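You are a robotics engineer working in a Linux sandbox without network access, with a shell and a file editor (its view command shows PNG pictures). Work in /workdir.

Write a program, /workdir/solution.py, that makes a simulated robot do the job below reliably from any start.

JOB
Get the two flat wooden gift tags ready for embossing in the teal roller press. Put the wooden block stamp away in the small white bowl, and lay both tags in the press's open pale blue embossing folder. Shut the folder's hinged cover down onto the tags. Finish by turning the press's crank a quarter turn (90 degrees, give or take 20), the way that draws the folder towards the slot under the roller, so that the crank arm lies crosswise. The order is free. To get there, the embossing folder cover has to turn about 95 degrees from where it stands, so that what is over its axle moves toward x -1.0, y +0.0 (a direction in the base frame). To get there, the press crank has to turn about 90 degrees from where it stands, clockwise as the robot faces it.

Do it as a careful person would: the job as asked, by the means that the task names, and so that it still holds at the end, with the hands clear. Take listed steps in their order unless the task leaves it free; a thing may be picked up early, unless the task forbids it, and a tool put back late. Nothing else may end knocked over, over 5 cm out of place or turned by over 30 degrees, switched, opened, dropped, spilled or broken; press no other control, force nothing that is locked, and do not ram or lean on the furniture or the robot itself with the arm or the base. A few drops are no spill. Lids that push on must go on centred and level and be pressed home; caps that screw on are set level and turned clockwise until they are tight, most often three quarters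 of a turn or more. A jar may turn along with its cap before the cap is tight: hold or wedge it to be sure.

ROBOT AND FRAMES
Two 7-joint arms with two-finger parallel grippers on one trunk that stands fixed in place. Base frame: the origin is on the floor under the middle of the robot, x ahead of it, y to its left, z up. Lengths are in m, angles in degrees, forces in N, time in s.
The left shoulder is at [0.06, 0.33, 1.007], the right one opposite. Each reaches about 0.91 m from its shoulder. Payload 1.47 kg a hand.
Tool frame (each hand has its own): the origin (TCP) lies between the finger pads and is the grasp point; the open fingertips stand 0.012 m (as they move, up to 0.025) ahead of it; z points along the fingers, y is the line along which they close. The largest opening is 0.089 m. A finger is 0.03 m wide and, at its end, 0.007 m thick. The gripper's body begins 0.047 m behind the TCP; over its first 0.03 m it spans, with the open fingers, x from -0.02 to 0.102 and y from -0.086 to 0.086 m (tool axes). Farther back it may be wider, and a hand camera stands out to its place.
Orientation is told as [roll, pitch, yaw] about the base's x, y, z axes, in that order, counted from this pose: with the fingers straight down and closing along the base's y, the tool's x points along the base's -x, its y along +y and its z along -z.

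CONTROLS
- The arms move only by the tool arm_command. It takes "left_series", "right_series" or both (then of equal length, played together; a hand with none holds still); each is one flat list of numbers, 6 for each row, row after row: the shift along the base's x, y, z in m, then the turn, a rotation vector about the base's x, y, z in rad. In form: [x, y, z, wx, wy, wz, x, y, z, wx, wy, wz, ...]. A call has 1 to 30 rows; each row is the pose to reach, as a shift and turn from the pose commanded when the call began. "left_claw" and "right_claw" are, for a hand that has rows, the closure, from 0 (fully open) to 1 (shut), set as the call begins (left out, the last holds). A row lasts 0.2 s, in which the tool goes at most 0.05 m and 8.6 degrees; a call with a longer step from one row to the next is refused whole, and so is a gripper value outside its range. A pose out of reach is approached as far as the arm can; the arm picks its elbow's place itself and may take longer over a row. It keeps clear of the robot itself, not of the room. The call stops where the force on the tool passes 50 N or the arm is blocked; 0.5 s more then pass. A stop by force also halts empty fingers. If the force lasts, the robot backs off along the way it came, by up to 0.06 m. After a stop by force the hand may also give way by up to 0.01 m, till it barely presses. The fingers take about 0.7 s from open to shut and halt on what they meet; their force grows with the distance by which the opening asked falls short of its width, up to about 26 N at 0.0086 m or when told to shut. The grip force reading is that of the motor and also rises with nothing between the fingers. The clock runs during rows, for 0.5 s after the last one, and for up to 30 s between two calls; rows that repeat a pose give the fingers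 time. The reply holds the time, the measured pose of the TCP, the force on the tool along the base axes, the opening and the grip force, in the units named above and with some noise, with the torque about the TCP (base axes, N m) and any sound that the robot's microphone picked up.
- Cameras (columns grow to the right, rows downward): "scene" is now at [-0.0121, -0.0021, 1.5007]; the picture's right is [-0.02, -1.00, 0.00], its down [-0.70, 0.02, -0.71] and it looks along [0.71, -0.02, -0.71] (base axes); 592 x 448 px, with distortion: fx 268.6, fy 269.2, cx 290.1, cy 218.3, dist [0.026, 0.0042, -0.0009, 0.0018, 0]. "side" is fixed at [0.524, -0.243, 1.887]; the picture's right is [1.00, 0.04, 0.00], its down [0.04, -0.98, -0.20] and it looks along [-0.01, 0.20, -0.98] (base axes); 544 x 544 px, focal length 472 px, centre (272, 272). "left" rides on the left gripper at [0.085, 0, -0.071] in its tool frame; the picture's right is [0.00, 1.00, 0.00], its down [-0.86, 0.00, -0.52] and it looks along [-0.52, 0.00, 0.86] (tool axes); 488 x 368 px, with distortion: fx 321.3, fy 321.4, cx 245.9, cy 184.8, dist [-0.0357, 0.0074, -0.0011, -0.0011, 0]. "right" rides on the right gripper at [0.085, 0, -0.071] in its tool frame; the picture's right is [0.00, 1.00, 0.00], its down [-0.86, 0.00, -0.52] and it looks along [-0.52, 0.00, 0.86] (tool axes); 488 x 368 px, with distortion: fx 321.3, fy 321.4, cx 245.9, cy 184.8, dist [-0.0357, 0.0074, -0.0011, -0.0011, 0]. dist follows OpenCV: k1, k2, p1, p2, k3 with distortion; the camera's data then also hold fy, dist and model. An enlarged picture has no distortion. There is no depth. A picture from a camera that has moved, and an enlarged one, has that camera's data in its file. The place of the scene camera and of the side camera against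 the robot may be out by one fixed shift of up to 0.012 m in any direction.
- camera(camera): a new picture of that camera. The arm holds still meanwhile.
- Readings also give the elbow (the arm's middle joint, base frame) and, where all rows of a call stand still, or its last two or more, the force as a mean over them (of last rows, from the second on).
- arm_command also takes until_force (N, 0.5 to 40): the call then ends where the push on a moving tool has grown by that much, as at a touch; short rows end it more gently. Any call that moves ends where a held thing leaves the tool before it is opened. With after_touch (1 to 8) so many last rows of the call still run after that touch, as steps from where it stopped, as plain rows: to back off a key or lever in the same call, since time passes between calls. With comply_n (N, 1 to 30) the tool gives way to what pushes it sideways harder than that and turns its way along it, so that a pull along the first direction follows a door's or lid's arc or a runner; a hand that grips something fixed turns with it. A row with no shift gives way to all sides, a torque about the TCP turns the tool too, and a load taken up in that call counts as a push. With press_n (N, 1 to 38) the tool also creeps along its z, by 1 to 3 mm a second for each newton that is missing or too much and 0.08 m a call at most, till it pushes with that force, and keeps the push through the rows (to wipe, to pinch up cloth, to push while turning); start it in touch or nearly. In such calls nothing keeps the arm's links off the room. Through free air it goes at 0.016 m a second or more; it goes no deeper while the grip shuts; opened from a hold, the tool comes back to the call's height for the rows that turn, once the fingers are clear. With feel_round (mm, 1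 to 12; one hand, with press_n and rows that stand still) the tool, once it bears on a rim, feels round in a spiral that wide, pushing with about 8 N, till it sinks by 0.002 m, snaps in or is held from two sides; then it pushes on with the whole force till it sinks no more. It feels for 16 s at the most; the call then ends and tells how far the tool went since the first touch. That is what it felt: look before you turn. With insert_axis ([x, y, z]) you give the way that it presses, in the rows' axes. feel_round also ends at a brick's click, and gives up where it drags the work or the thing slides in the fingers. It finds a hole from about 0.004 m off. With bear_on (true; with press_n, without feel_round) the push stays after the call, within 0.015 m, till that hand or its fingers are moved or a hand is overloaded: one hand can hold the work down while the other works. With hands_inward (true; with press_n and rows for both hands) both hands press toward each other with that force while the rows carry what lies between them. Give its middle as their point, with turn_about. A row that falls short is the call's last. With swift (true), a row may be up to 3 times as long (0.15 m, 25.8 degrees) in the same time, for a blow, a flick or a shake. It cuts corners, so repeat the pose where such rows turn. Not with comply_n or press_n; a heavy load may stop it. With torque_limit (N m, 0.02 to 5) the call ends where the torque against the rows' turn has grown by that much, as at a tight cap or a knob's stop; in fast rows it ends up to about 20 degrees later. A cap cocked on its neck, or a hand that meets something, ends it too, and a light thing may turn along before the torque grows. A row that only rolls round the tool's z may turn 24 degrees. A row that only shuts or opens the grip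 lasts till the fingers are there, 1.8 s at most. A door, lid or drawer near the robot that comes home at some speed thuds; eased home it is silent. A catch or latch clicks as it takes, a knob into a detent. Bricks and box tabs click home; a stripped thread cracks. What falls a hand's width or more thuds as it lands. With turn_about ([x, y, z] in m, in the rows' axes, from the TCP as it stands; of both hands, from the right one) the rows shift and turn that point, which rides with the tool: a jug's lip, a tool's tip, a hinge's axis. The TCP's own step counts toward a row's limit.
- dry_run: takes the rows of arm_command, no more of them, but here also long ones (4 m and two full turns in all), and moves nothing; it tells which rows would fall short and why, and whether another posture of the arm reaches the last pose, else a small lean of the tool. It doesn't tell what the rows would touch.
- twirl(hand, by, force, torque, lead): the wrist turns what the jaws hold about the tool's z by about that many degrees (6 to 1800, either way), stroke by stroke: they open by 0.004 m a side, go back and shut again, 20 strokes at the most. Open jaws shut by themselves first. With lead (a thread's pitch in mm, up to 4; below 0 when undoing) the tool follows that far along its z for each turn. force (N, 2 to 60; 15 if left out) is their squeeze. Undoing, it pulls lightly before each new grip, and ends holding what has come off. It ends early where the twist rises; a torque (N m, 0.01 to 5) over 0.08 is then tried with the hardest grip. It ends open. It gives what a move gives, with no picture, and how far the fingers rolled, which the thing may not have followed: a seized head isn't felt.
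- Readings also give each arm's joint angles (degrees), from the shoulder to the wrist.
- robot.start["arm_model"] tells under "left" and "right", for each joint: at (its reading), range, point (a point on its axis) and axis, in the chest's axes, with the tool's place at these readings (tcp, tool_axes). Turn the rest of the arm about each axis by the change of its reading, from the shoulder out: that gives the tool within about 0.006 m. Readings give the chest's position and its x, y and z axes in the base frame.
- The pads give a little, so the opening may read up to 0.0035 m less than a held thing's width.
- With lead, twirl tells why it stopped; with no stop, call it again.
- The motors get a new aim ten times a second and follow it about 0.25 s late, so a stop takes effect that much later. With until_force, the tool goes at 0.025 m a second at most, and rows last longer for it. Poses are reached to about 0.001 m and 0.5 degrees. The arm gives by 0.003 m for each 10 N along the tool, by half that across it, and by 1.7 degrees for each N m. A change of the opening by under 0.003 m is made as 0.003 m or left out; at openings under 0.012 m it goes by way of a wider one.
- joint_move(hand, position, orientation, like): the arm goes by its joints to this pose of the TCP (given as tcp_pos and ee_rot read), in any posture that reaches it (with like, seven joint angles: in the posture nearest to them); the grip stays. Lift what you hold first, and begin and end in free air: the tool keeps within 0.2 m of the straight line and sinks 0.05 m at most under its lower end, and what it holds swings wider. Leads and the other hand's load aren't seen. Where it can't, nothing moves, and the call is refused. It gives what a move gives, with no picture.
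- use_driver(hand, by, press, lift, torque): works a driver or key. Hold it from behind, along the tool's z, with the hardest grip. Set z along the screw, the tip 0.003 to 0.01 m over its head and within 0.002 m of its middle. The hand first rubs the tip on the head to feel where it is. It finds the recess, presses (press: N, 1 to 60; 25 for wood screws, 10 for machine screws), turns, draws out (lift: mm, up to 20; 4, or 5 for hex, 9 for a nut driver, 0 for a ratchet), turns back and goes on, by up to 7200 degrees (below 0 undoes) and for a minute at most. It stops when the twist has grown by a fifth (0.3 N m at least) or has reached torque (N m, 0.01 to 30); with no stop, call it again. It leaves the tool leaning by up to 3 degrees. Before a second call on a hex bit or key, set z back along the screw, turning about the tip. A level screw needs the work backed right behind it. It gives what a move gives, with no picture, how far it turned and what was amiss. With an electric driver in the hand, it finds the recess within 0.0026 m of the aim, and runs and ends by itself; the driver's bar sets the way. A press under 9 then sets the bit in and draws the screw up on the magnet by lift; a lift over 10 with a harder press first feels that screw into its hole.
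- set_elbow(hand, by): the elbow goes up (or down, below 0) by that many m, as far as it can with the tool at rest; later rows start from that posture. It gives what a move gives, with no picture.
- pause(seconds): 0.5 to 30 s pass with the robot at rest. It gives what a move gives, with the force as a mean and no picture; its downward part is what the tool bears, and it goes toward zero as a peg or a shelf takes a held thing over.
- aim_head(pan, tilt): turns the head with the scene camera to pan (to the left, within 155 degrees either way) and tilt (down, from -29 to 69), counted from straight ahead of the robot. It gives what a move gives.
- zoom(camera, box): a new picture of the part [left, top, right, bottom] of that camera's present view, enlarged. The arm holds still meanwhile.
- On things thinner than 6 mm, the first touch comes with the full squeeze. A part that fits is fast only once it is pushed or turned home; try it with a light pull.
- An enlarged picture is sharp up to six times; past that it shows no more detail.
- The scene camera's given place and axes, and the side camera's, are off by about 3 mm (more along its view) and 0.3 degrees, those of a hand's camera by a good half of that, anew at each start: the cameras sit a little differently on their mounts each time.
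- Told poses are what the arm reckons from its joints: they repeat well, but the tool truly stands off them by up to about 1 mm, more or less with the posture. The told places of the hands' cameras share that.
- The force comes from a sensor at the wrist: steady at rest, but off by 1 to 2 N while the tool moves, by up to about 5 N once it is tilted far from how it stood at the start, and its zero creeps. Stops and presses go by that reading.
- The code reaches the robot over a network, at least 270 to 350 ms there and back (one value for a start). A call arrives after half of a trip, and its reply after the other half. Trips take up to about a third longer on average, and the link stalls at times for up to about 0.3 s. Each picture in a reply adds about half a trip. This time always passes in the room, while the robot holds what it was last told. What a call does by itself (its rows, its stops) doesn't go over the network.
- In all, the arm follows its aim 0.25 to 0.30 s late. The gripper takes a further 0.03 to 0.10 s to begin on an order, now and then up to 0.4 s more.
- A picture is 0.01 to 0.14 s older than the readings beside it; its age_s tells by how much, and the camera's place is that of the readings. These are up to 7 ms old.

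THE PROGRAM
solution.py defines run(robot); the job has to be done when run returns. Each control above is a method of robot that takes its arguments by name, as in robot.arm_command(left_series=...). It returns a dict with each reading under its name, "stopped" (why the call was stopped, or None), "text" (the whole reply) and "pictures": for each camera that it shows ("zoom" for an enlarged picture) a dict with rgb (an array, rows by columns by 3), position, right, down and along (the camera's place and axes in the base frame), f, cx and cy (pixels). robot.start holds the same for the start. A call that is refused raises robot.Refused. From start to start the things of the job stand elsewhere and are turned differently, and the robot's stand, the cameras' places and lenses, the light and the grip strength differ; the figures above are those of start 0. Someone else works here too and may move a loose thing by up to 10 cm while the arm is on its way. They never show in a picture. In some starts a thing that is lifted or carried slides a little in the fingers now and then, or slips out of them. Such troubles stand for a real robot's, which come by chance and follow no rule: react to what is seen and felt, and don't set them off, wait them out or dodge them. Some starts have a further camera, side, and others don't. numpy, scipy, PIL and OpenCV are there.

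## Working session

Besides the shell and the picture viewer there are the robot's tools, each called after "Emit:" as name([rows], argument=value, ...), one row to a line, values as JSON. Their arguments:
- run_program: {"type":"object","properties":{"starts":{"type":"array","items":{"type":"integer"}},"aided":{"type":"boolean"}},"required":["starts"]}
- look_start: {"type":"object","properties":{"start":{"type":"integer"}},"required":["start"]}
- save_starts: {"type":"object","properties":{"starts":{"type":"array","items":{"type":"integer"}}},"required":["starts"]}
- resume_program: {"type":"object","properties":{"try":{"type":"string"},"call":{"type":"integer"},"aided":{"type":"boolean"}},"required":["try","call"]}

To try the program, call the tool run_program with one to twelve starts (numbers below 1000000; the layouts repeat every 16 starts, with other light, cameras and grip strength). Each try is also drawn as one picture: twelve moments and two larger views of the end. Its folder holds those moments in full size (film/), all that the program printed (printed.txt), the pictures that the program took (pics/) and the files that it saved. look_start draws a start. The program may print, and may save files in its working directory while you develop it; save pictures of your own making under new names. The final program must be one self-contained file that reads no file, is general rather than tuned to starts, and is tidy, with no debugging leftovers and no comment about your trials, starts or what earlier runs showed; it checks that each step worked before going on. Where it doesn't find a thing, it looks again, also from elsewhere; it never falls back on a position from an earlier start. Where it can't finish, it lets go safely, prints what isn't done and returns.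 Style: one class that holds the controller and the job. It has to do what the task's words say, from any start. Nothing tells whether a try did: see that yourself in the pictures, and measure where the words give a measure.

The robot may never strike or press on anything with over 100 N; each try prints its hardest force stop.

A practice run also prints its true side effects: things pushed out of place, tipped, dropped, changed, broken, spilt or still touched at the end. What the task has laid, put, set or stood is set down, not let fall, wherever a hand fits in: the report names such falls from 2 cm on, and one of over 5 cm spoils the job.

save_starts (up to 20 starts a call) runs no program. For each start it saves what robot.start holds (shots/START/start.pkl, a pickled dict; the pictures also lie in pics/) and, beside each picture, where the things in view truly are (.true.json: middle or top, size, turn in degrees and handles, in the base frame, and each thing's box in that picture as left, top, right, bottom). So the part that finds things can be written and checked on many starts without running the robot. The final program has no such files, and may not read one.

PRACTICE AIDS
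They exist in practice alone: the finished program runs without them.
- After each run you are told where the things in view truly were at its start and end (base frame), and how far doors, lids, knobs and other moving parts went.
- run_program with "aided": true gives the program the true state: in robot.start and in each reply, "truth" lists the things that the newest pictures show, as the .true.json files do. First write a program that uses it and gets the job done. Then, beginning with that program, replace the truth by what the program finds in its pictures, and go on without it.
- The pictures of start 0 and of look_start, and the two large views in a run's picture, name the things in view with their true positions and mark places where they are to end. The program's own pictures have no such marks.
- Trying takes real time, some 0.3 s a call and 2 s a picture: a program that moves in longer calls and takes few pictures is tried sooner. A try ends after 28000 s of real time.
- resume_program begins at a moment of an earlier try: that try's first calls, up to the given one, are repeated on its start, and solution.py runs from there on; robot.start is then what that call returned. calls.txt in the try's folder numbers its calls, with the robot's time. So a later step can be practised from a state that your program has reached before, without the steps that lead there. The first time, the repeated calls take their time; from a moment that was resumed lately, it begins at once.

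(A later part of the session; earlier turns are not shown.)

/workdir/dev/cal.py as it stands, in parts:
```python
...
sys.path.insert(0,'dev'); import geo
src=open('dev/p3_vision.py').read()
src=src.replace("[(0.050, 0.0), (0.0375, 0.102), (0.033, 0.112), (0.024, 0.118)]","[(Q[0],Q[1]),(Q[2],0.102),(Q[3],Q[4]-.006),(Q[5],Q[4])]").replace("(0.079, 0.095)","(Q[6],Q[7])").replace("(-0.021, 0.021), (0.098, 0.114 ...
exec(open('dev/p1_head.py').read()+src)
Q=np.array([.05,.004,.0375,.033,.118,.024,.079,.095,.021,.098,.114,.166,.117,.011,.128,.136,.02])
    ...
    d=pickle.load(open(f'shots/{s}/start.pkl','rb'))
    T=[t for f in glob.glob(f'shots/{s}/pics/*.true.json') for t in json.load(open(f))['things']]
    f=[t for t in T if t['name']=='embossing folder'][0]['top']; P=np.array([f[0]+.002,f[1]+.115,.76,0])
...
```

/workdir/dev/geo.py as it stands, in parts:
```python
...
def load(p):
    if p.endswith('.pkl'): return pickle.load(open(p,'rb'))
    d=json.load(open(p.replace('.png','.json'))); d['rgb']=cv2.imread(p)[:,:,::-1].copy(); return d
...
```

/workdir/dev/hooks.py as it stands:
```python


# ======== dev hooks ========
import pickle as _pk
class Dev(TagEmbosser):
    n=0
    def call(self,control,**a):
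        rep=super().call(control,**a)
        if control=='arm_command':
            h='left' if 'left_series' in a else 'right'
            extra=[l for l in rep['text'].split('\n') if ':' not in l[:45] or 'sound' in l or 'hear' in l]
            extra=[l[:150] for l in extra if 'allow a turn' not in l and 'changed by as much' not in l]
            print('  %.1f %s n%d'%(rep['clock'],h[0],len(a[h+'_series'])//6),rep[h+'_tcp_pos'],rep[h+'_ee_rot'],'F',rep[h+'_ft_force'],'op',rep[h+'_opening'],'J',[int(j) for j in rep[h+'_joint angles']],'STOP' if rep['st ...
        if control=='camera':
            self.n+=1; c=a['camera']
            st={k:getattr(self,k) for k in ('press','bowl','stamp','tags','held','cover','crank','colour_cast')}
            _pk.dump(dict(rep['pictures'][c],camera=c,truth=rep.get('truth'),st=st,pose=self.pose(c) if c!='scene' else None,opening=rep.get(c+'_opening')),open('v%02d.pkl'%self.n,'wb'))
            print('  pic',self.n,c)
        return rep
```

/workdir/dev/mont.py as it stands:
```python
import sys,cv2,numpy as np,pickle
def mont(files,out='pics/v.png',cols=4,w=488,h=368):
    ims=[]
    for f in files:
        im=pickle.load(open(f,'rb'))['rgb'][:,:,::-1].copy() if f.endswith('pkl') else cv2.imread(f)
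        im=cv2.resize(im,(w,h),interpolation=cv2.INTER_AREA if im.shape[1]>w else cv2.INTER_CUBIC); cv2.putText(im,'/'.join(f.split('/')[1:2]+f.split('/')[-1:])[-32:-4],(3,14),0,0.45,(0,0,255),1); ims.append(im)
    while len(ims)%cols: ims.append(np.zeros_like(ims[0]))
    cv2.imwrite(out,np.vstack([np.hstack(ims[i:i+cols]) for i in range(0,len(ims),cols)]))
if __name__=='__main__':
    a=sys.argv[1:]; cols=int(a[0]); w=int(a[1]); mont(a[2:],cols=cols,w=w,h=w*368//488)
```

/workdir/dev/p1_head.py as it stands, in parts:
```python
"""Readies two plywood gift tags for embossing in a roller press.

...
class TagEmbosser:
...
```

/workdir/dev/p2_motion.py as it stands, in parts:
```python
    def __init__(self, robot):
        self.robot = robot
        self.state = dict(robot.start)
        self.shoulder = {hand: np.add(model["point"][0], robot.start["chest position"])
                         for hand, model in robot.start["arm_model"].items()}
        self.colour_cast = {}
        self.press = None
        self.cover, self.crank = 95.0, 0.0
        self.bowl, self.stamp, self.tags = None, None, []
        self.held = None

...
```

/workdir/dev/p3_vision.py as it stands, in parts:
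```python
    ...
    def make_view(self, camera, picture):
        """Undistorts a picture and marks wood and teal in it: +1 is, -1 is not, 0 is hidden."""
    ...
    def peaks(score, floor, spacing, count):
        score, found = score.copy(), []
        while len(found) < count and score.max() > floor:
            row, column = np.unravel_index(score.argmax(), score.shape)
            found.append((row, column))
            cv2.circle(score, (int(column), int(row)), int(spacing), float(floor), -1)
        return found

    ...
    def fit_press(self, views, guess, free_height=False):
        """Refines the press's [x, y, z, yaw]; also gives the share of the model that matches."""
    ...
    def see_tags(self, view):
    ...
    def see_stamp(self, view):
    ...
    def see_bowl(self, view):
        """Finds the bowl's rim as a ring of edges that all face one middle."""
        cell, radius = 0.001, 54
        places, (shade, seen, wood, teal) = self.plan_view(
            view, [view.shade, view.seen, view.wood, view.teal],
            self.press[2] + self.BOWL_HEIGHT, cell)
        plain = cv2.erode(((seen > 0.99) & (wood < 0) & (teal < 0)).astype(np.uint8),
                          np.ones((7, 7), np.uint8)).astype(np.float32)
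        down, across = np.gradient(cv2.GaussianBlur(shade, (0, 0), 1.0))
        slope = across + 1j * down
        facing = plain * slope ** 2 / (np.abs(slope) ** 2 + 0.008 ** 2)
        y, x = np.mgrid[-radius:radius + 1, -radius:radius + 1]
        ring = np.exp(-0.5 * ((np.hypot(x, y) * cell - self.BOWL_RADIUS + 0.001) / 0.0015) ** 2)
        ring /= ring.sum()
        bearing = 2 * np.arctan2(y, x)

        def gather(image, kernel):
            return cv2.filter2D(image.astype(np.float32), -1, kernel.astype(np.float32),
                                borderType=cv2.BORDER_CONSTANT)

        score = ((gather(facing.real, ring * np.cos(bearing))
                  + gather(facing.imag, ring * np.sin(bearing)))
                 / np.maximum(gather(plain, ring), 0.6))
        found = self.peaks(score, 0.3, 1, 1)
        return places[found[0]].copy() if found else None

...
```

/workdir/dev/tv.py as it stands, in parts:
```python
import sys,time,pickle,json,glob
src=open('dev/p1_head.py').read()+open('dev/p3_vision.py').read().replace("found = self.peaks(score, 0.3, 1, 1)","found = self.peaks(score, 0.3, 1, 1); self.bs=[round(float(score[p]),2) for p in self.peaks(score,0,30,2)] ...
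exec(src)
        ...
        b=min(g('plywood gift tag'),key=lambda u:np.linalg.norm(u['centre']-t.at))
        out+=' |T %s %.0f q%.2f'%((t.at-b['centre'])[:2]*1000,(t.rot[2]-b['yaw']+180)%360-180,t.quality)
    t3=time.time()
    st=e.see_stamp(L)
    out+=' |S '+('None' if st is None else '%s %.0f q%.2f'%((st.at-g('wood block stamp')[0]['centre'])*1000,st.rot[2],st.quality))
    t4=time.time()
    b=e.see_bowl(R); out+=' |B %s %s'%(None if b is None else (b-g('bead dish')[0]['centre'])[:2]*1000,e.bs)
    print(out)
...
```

```bash
cd /workdir
python3 dev/mont.py 6 325 runs/006_start{1,3,12}/v0?.pkl
cat > dev/tv2.py <<'E'
import sys,time,pickle,json,glob
src=open('dev/p1_head.py').read()+open('dev/p3_vision.py').read().replace("found = self.peaks(score, 0.3, 1, 1)","found = self.peaks(score, 0.3, 1, 1); self.bs=[round(float(score[p]),2) for p in self.peaks(score,0,30,2)]")
exec(src)
np.set_printoptions(precision=1,suppress=True,linewidth=200)
for s in (1,2,3,4,8,9,11,12):
    T=[t for f in glob.glob(f'shots/{s}/pics/*.true.json') for t in json.load(open(f))['things']]
    g=lambda n:[t for t in T if t['name']==n]
    D=[pickle.load(open(f'runs/006_start{s}/v0{i}.pkl','rb')) for i in range(1,7)]
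    P=D[0]['st']['press']
    e=TagEmbosser(); e.colour_cast=D[0]['st']['colour_cast']; e.cover=95; e.crank=0; e.bowl=None
    V=[e.make_view(d['camera'],d) for d in D]
    k=np.array([1000,1000,1000,1]); G=P+[.004,-.004,.003,1]
    p2,q=e.fit_press(V[:2],G,True); p3,q3=e.fit_press(V[2:3],P+[.004,-.004,0,1]); p4,q4=e.fit_press(V[4:5],P+[.004,-.004,0,1]); e.press=P
    out='%2d press %s q%.2f park %s %.2f right %s %.2f'%(s,(p2-P)*k,q,(p3-P)*k,q3,(p4-P)*k,q4)
    for v in V[3:]:
        out+='\n     '
        for t in e.see_tags(v):
            b=min(g('plywood gift tag'),key=lambda u:np.linalg.norm(u['centre']-t.at))
            out+=' |T %s %.0f q%.2f'%((t.at-b['centre'])[:2]*1000,(t.rot[2]-b['yaw']+180)%360-180,t.quality)
        st=e.see_stamp(v)
        out+=' |S '+('None' if st is None else '%s %.0f q%.2f'%((st.at-g('wood block stamp')[0]['centre'])*1000,st.rot[2],st.quality))
        b=e.see_bowl(v); out+=' |B %s %s'%(None if b is None else (b-g('bead dish')[0]['centre'])[:2]*1000,e.bs)
    print(out)
E
python3 dev/tv2.py
```

```text
 1 press [ 1.1 -2.3  2.2 -0.3] q0.73 park [ 2.9 -3.9  0.  -0.1] 0.75 right [ 5.6  1.2  0.  -1.2] 0.75
      |T [-0.1  0.2] -0 q0.99 |T [0.4 0. ] 0 q1.00 |S None |B [-1.5  1.8] [0.71, 0.38]
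      |T [ 0.5 -0.8] 0 q0.99 |S None |B [254.2 796.3] [0.42, 0.37]
      |S [ -85.2 -352.6  -43. ] 83 q0.80 |B [0.7 1.3] [0.82, 0.44]
 2 press [ 2.7 -0.6  3.2 -0.3] q0.70 park [ 3.3 -1.7  0.  -0.2] 0.70 right [ 4.7 -1.   0.  -1.3] 0.73
      |T [-1.2 -1.8] 0 q1.00 |T [-1.2 -2.2] -0 q1.00 |S None |B [-1.5 -0.1] [0.77, 0.43]
      |T [-0.6 -3.3] 0 q0.99 |T [-0.3 -3.8] -0 q1.00 |S None |B [208.5 655.7] [0.41, 0.34]
      |T [-0.5 -1.7] -0 q1.00 |T [ 109.5 -250.9] -172 q0.70 |S None |B [-0.4  0.3] [0.81, 0.41]
 3 press [-1.2  0.2 -1.  -0.1] q0.70 park [-1.3 -1.1  0.  -0.4] 0.68 right [ 3.9  2.4  0.  -0.8] 0.71
      |T [ 0.4 -0.2] 0 q1.00 |T [ 0.6 -0.5] 0 q1.00 |S None |B [-0.3  0.8] [0.8, 0.45]
      |T [-0.2 -1.1] -0 q1.00 |T [-0.7 -0.4] 0 q1.00 |S [-2.5  1.2  0.5] 91 q0.73 |B [286.2 765.6] [0.42, 0.38]
      |T [ 136.3 -279.1] -73 q0.95 |S None |B [-0.3  1.6] [0.79, 0.36]
 4 press [ 1.   0.3  0.7 -0.1] q0.72 park [ 0.6 -0.2  0.  -0.1] 0.72 right [ 4.7  0.4  0.  -0.8] 0.72
      |T [-0.4 -1.1] -0 q1.00 |T [ 115.1 -282.2] 25 q0.69 |S None |B [0.5 1.5] [0.79, 0.42]
      |T [ 0.6 -0.6] -0 q0.99 |S [  42.  -173.6  -45.5] 80 q0.71 |B [247.3 682.1] [0.43, 0.34]
      |T [ 113.  -279.4] 24 q0.88 |S None |B [-0.1  2. ] [0.81, 0.34]
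 8 press [ 0.7 -0.1 -0.6 -0. ] q0.72 park [-0.5 -0.6  0.  -0.4] 0.71 right [ 3.2 -1.6  0.  -1.3] 0.73
      |T [-3.  -2.3] -0 q1.00 |T [-3.  -2.3] 0 q1.00 |S None |B [-3.4 -0.2] [0.74, 0.42]
      |T [-4.   7.9] 179 q0.62 |S None |B [242. 786.] [0.44, 0.39]
      |S None |B [-1.4  0.1] [0.82, 0.38]
 9 press [-1.5 -1.5  2.4 -0.2] q0.71 park [-1.6 -3.5  0.  -0.2] 0.70 right [ 3.2  3.6  0.  -1. ] 0.78
      |T [-0.9  1.6] -0 q1.00 |T [-0.8  2.6] 0 q0.99 |S None |B [-0.   1.6] [0.78, 0.51]
      |T [-1.8  0.5] 0 q1.00 |S [-2.1  1.   3. ] 90 q0.93 |B [186.8 838.7] [0.42, 0.41]
      |T [ 238.3 -133.6] 33 q0.72 |S None |B [-0.2  3.6] [0.83, 0.57]
11 press [ 3.1 -3.9  0.5 -0.3] q0.72 park [ 3.6 -4.   0.  -0.3] 0.73 right [ 6.3  0.7  0.  -1.1] 0.69
      |T [ 1.4 -0.2] 0 q0.99 |T [ 0.6 -0. ] 0 q0.97 |S None |B [0.6 4.9] [0.75, 0.44]
      |T [1.  2.7] 0 q0.96 |T [0.7 2.6] 1 q1.00 |S [ -67.2 -136.7  -32. ] 163 q0.70 |B [239.1 753.6] [0.44, 0.34]
      |S None |B [1.2 2. ] [0.8, 0.34]
12 press [ 1.1  1.3 -1.  -0.2] q0.70 park [-1.1  1.4  0.  -0.9] 0.67 right [ 0.5 -0.3  0.  -1.1] 0.82
      |T [ 0.1 -1.2] 0 q0.99 |T [-0.2 -1.8] -0 q0.99 |S None |B [-1.3  0.7] [0.78, 0.42]
      |T [-0.1 -1.1] -0 q0.99 |S [-0.7 -0.4  3. ] 90 q0.78 |B [315.2 322.8] [0.46, 0.33]
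      |T [ 120.3 -262.5] -113 q0.62 |S None |B [-0.8  1.6] [0.82, 0.42]
```

View /workdir/pics/v.png

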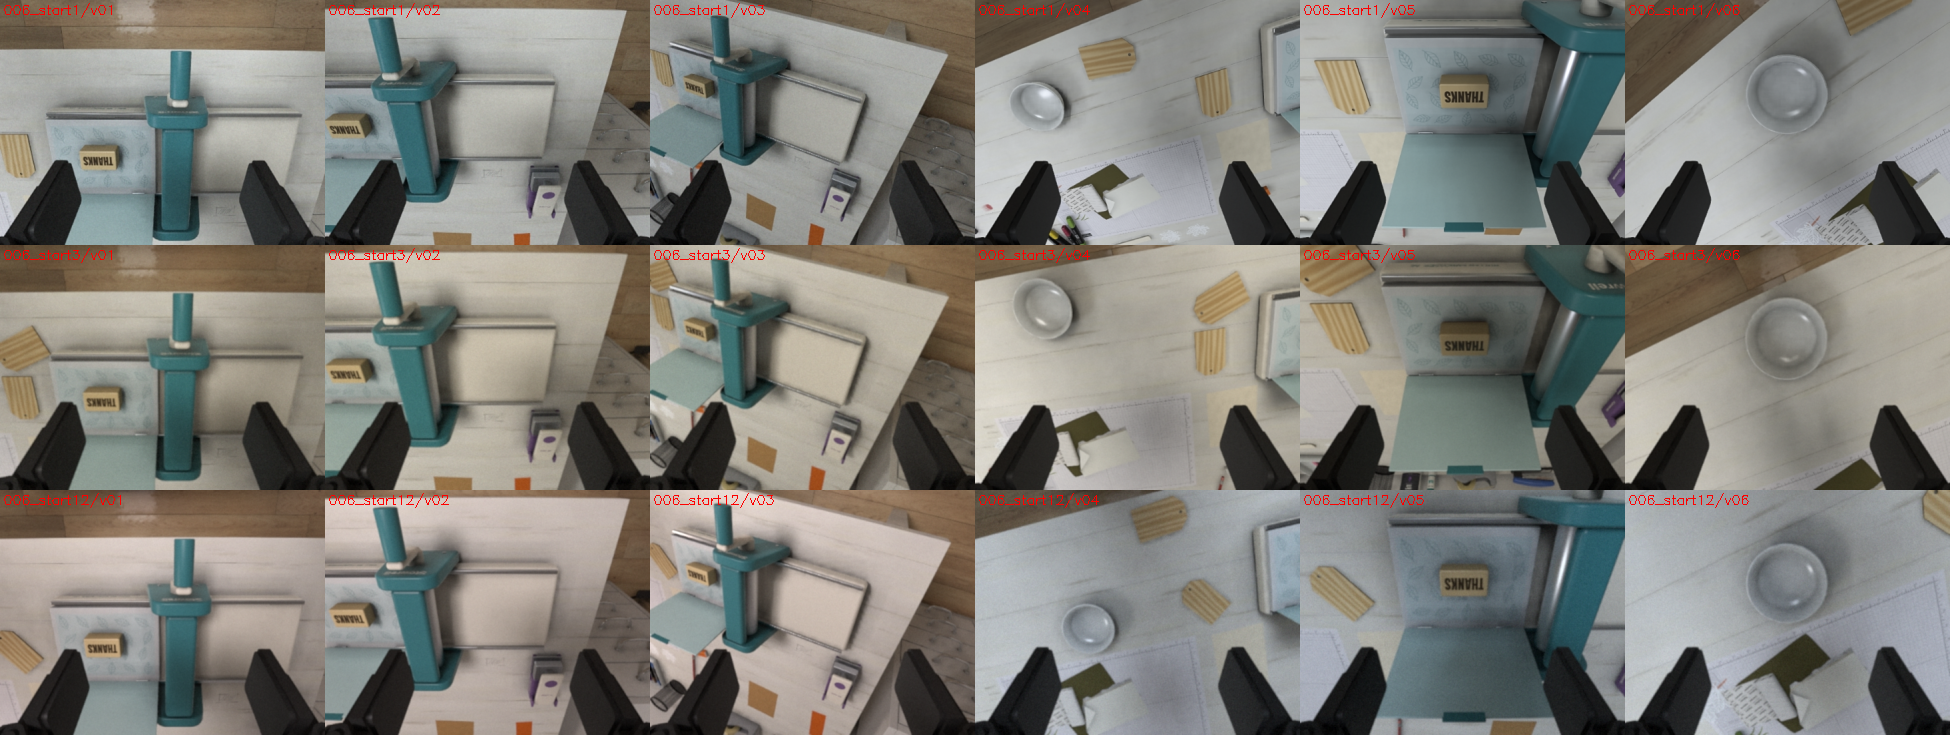

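```bash
cd /workdir; ls; ls dev runs; cat dev/p1_head.py; cat dev/p2_motion.py
```

```text
dev
pics
runs
shots
solution.py
start0
tab.py
dev:
base.py
cal.py
geo.py
hooks.py
mont.py
p1_head.py
p2_motion.py
p3_vision.py
tv.py
tv2.py

runs:
002_start0
003_start0
004_start0
005_start0
006_start1
006_start11
006_start12
006_start2
006_start3
006_start4
006_start8
006_start9
"""Readies two plywood gift tags for embossing in a roller press.

The right hand puts the stamp in the bowl, lays the tags side by side in the folder and eases
the cover down. The left hand watches the press with its camera and turns the crank at the end.
A pose is [x, y, z, roll, pitch, yaw] of the TCP, in metres and degrees.
"""
from itertools import product
from types import SimpleNamespace

import cv2
import numpy as np
from scipy.ndimage import map_coordinates
from scipy.optimize import minimize
from scipy.spatial.transform import Rotation


class TagEmbosser:
    # Robot. The finger tables run over OPENINGS.
    DOWN = np.diag([-1.0, 1.0, -1.0])
    OPENINGS = [0.0, 0.018, 0.0308, 0.0439, 0.0527, 0.0619, 0.0707, 0.0799, 0.0887]
    CLOSURES = [1.0, 0.8, 0.65, 0.5, 0.4, 0.3, 0.2, 0.1, 0.0]
    TIP_AHEAD = [0.025, 0.0258, 0.0253, 0.024, 0.0227, 0.0211, 0.0188, 0.016, 0.013]
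    KNUCKLE_OUT = [0.052, 0.059, 0.064, 0.069, 0.072, 0.076, 0.079, 0.083, 0.086]
    WIDE = 0.0887
    LENS = np.array([0.085, 0.0, -0.071])
    REACH = 0.635

    # Loose things. A tag's outline runs about its middle, with the hole end at +x.
    TAG = np.array([0.09, 0.056, 0.003])
    TAG_OUTLINE = np.array([[-0.045, -0.028], [0.0295, -0.028], [0.045, -0.0125],
                            [0.045, 0.0125], [0.0295, 0.028], [-0.045, 0.028]])
    STAMP_LIES = ((0.054, 0.032, 0.027), (0.054, 0.027, 0.032), (0.032, 0.027, 0.054))
    BOWL_RADIUS, BOWL_HEIGHT, BOWL_FLOOR = 0.047, 0.033, 0.004

    # Press, in its own frame: on the table under its middle, x along the roller, y the feed.
    FOLDER = np.array([-0.002, -0.115, 0.046])
    FOLDER_HALF = np.array([0.062, 0.083])
    HINGE = np.array([0.064, -0.115, 0.048])
    COVER_LENGTH = 0.132
    CRANK_AXIS = np.array([-0.145, 0.0, 0.071])
    CRANK_RADIUS = 0.05
    FEED_PER_DEGREE = 0.00016
    DESK_HEIGHT = 0.76

    def __init__(self, robot):
        self.robot = robot
        self.state = dict(robot.start)
        self.shoulder = {hand: np.add(model["point"][0], robot.start["chest position"])
                         for hand, model in robot.start["arm_model"].items()}
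        self.colour_cast = {}
        self.press = None
        self.cover, self.crank = 95.0, 0.0
        self.bowl, self.stamp, self.tags = None, None, []
        self.held = None

    # ---------------------------------------------------------------- the robot

    def call(self, control, **arguments):
        reply = getattr(self.robot, control)(**arguments)
        self.state.update(reply)
        return reply

    def look(self, camera):
        return self.make_view(camera, self.call("camera", camera=camera)["pictures"][camera])

    def pose(self, hand):
        """The measured pose, with the yaw counted on through the range of that wrist."""
        pose = np.r_[self.state[hand + "_tcp_pos"], self.state[hand + "_ee_rot"]]
        lowest = -300 if hand == "right" else -60
        pose[5] = (pose[5] - lowest) % 360 + lowest
        return pose

    def opening(self, hand):
        return self.state[hand + "_opening"]

    def tip_ahead(self, opening):
        return np.interp(opening, self.OPENINGS, self.TIP_AHEAD)

    @staticmethod
    def raised(pose, height):
        return pose + [0, 0, height, 0, 0, 0]

    @staticmethod
    def between(waypoints, step, turn):
        """Poses along straight legs, at most step and turn apart, without the first."""
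        poses = []
        for start, end in zip(waypoints, waypoints[1:]):
            leg = end - start
            count = max(np.linalg.norm(leg[:3]) / step, np.abs(leg[3:]).sum() / turn, 1)
            poses += list(np.linspace(start, end, int(np.ceil(count)) + 1)[1:])
        return poses

    def move(self, hand, *waypoints, step=0.04, turn=7.5, touch=None):
        """Moves through waypoints. False if a touch, a lost load or the arm's reach ended it."""
        poses = self.between([self.pose(hand), *waypoints], step, turn)
        limit = {} if touch is None else {"until_force": touch}
        while poses:
            start, batch, poses = self.pose(hand), poses[:22], poses[22:]
            back = self.axes(start).T
            rows = [np.r_[pose[:3] - start[:3], Rotation.from_matrix(self.axes(pose) @ back).as_rotvec()]
                    for pose in batch]
            reply = self.call("arm_command", **{hand + "_series": np.ravel(rows).tolist()}, **limit)
            miss = self.pose(hand) - batch[-1]
            if reply["stopped"] or np.linalg.norm(miss[:3]) > 0.004 or np.abs(miss[3:]).max() > 2:
                return False
        return True

    def set_fingers(self, hand, opening):
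        if opening == 0 or abs(opening - self.opening(hand)) > 0.002:
            closure = float(np.interp(opening, self.OPENINGS, self.CLOSURES))
            self.call("arm_command", **{hand + "_series": [0.0] * 18, hand + "_claw": closure})

    def stretch(self, hand, pose):
        """Distance from shoulder to wrist that a pose needs; REACH is the most that is used."""
        along = self.axes(pose)[:, 2]
        span = pose[:3] - 0.247 * along - self.shoulder[hand]
        axial = span @ along
        return np.hypot(axial, np.linalg.norm(span - axial * along) - 0.076)

    def bearing(self, hand, place):
        x, y = place[:2] - self.shoulder[hand][:2]
        return np.degrees(np.arctan2(y, x))

    def within_reach(self, hand, pose):
        """The pose, drawn towards the robot as far as the arm's length asks."""
        pose = pose.copy()
        while self.stretch(hand, pose) > self.REACH + 0.008 and pose[0] > 0.3:
            pose[0] -= 0.003
        return pose

    def view_pose(self, hand, place, distance):
        """A pose from which the hand's camera sees a place from above, clear of the fingers."""
        bearing = self.bearing(hand, place)
        yaw = min(0, bearing - 20) if hand == "right" else max(0, bearing + 20)
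        for pitch in (15, 8, 0, -8, -16, -24):
            axes = self.axes([0, 0, 0, 0, pitch, yaw])
            tcp = place - axes @ (self.LENS + distance * np.array([-0.39, 0, 0.92]))
            pose = np.r_[tcp, 0, pitch, yaw]
            if self.stretch(hand, pose) < self.REACH - 0.02:
                break
        return self.within_reach(hand, pose)
```

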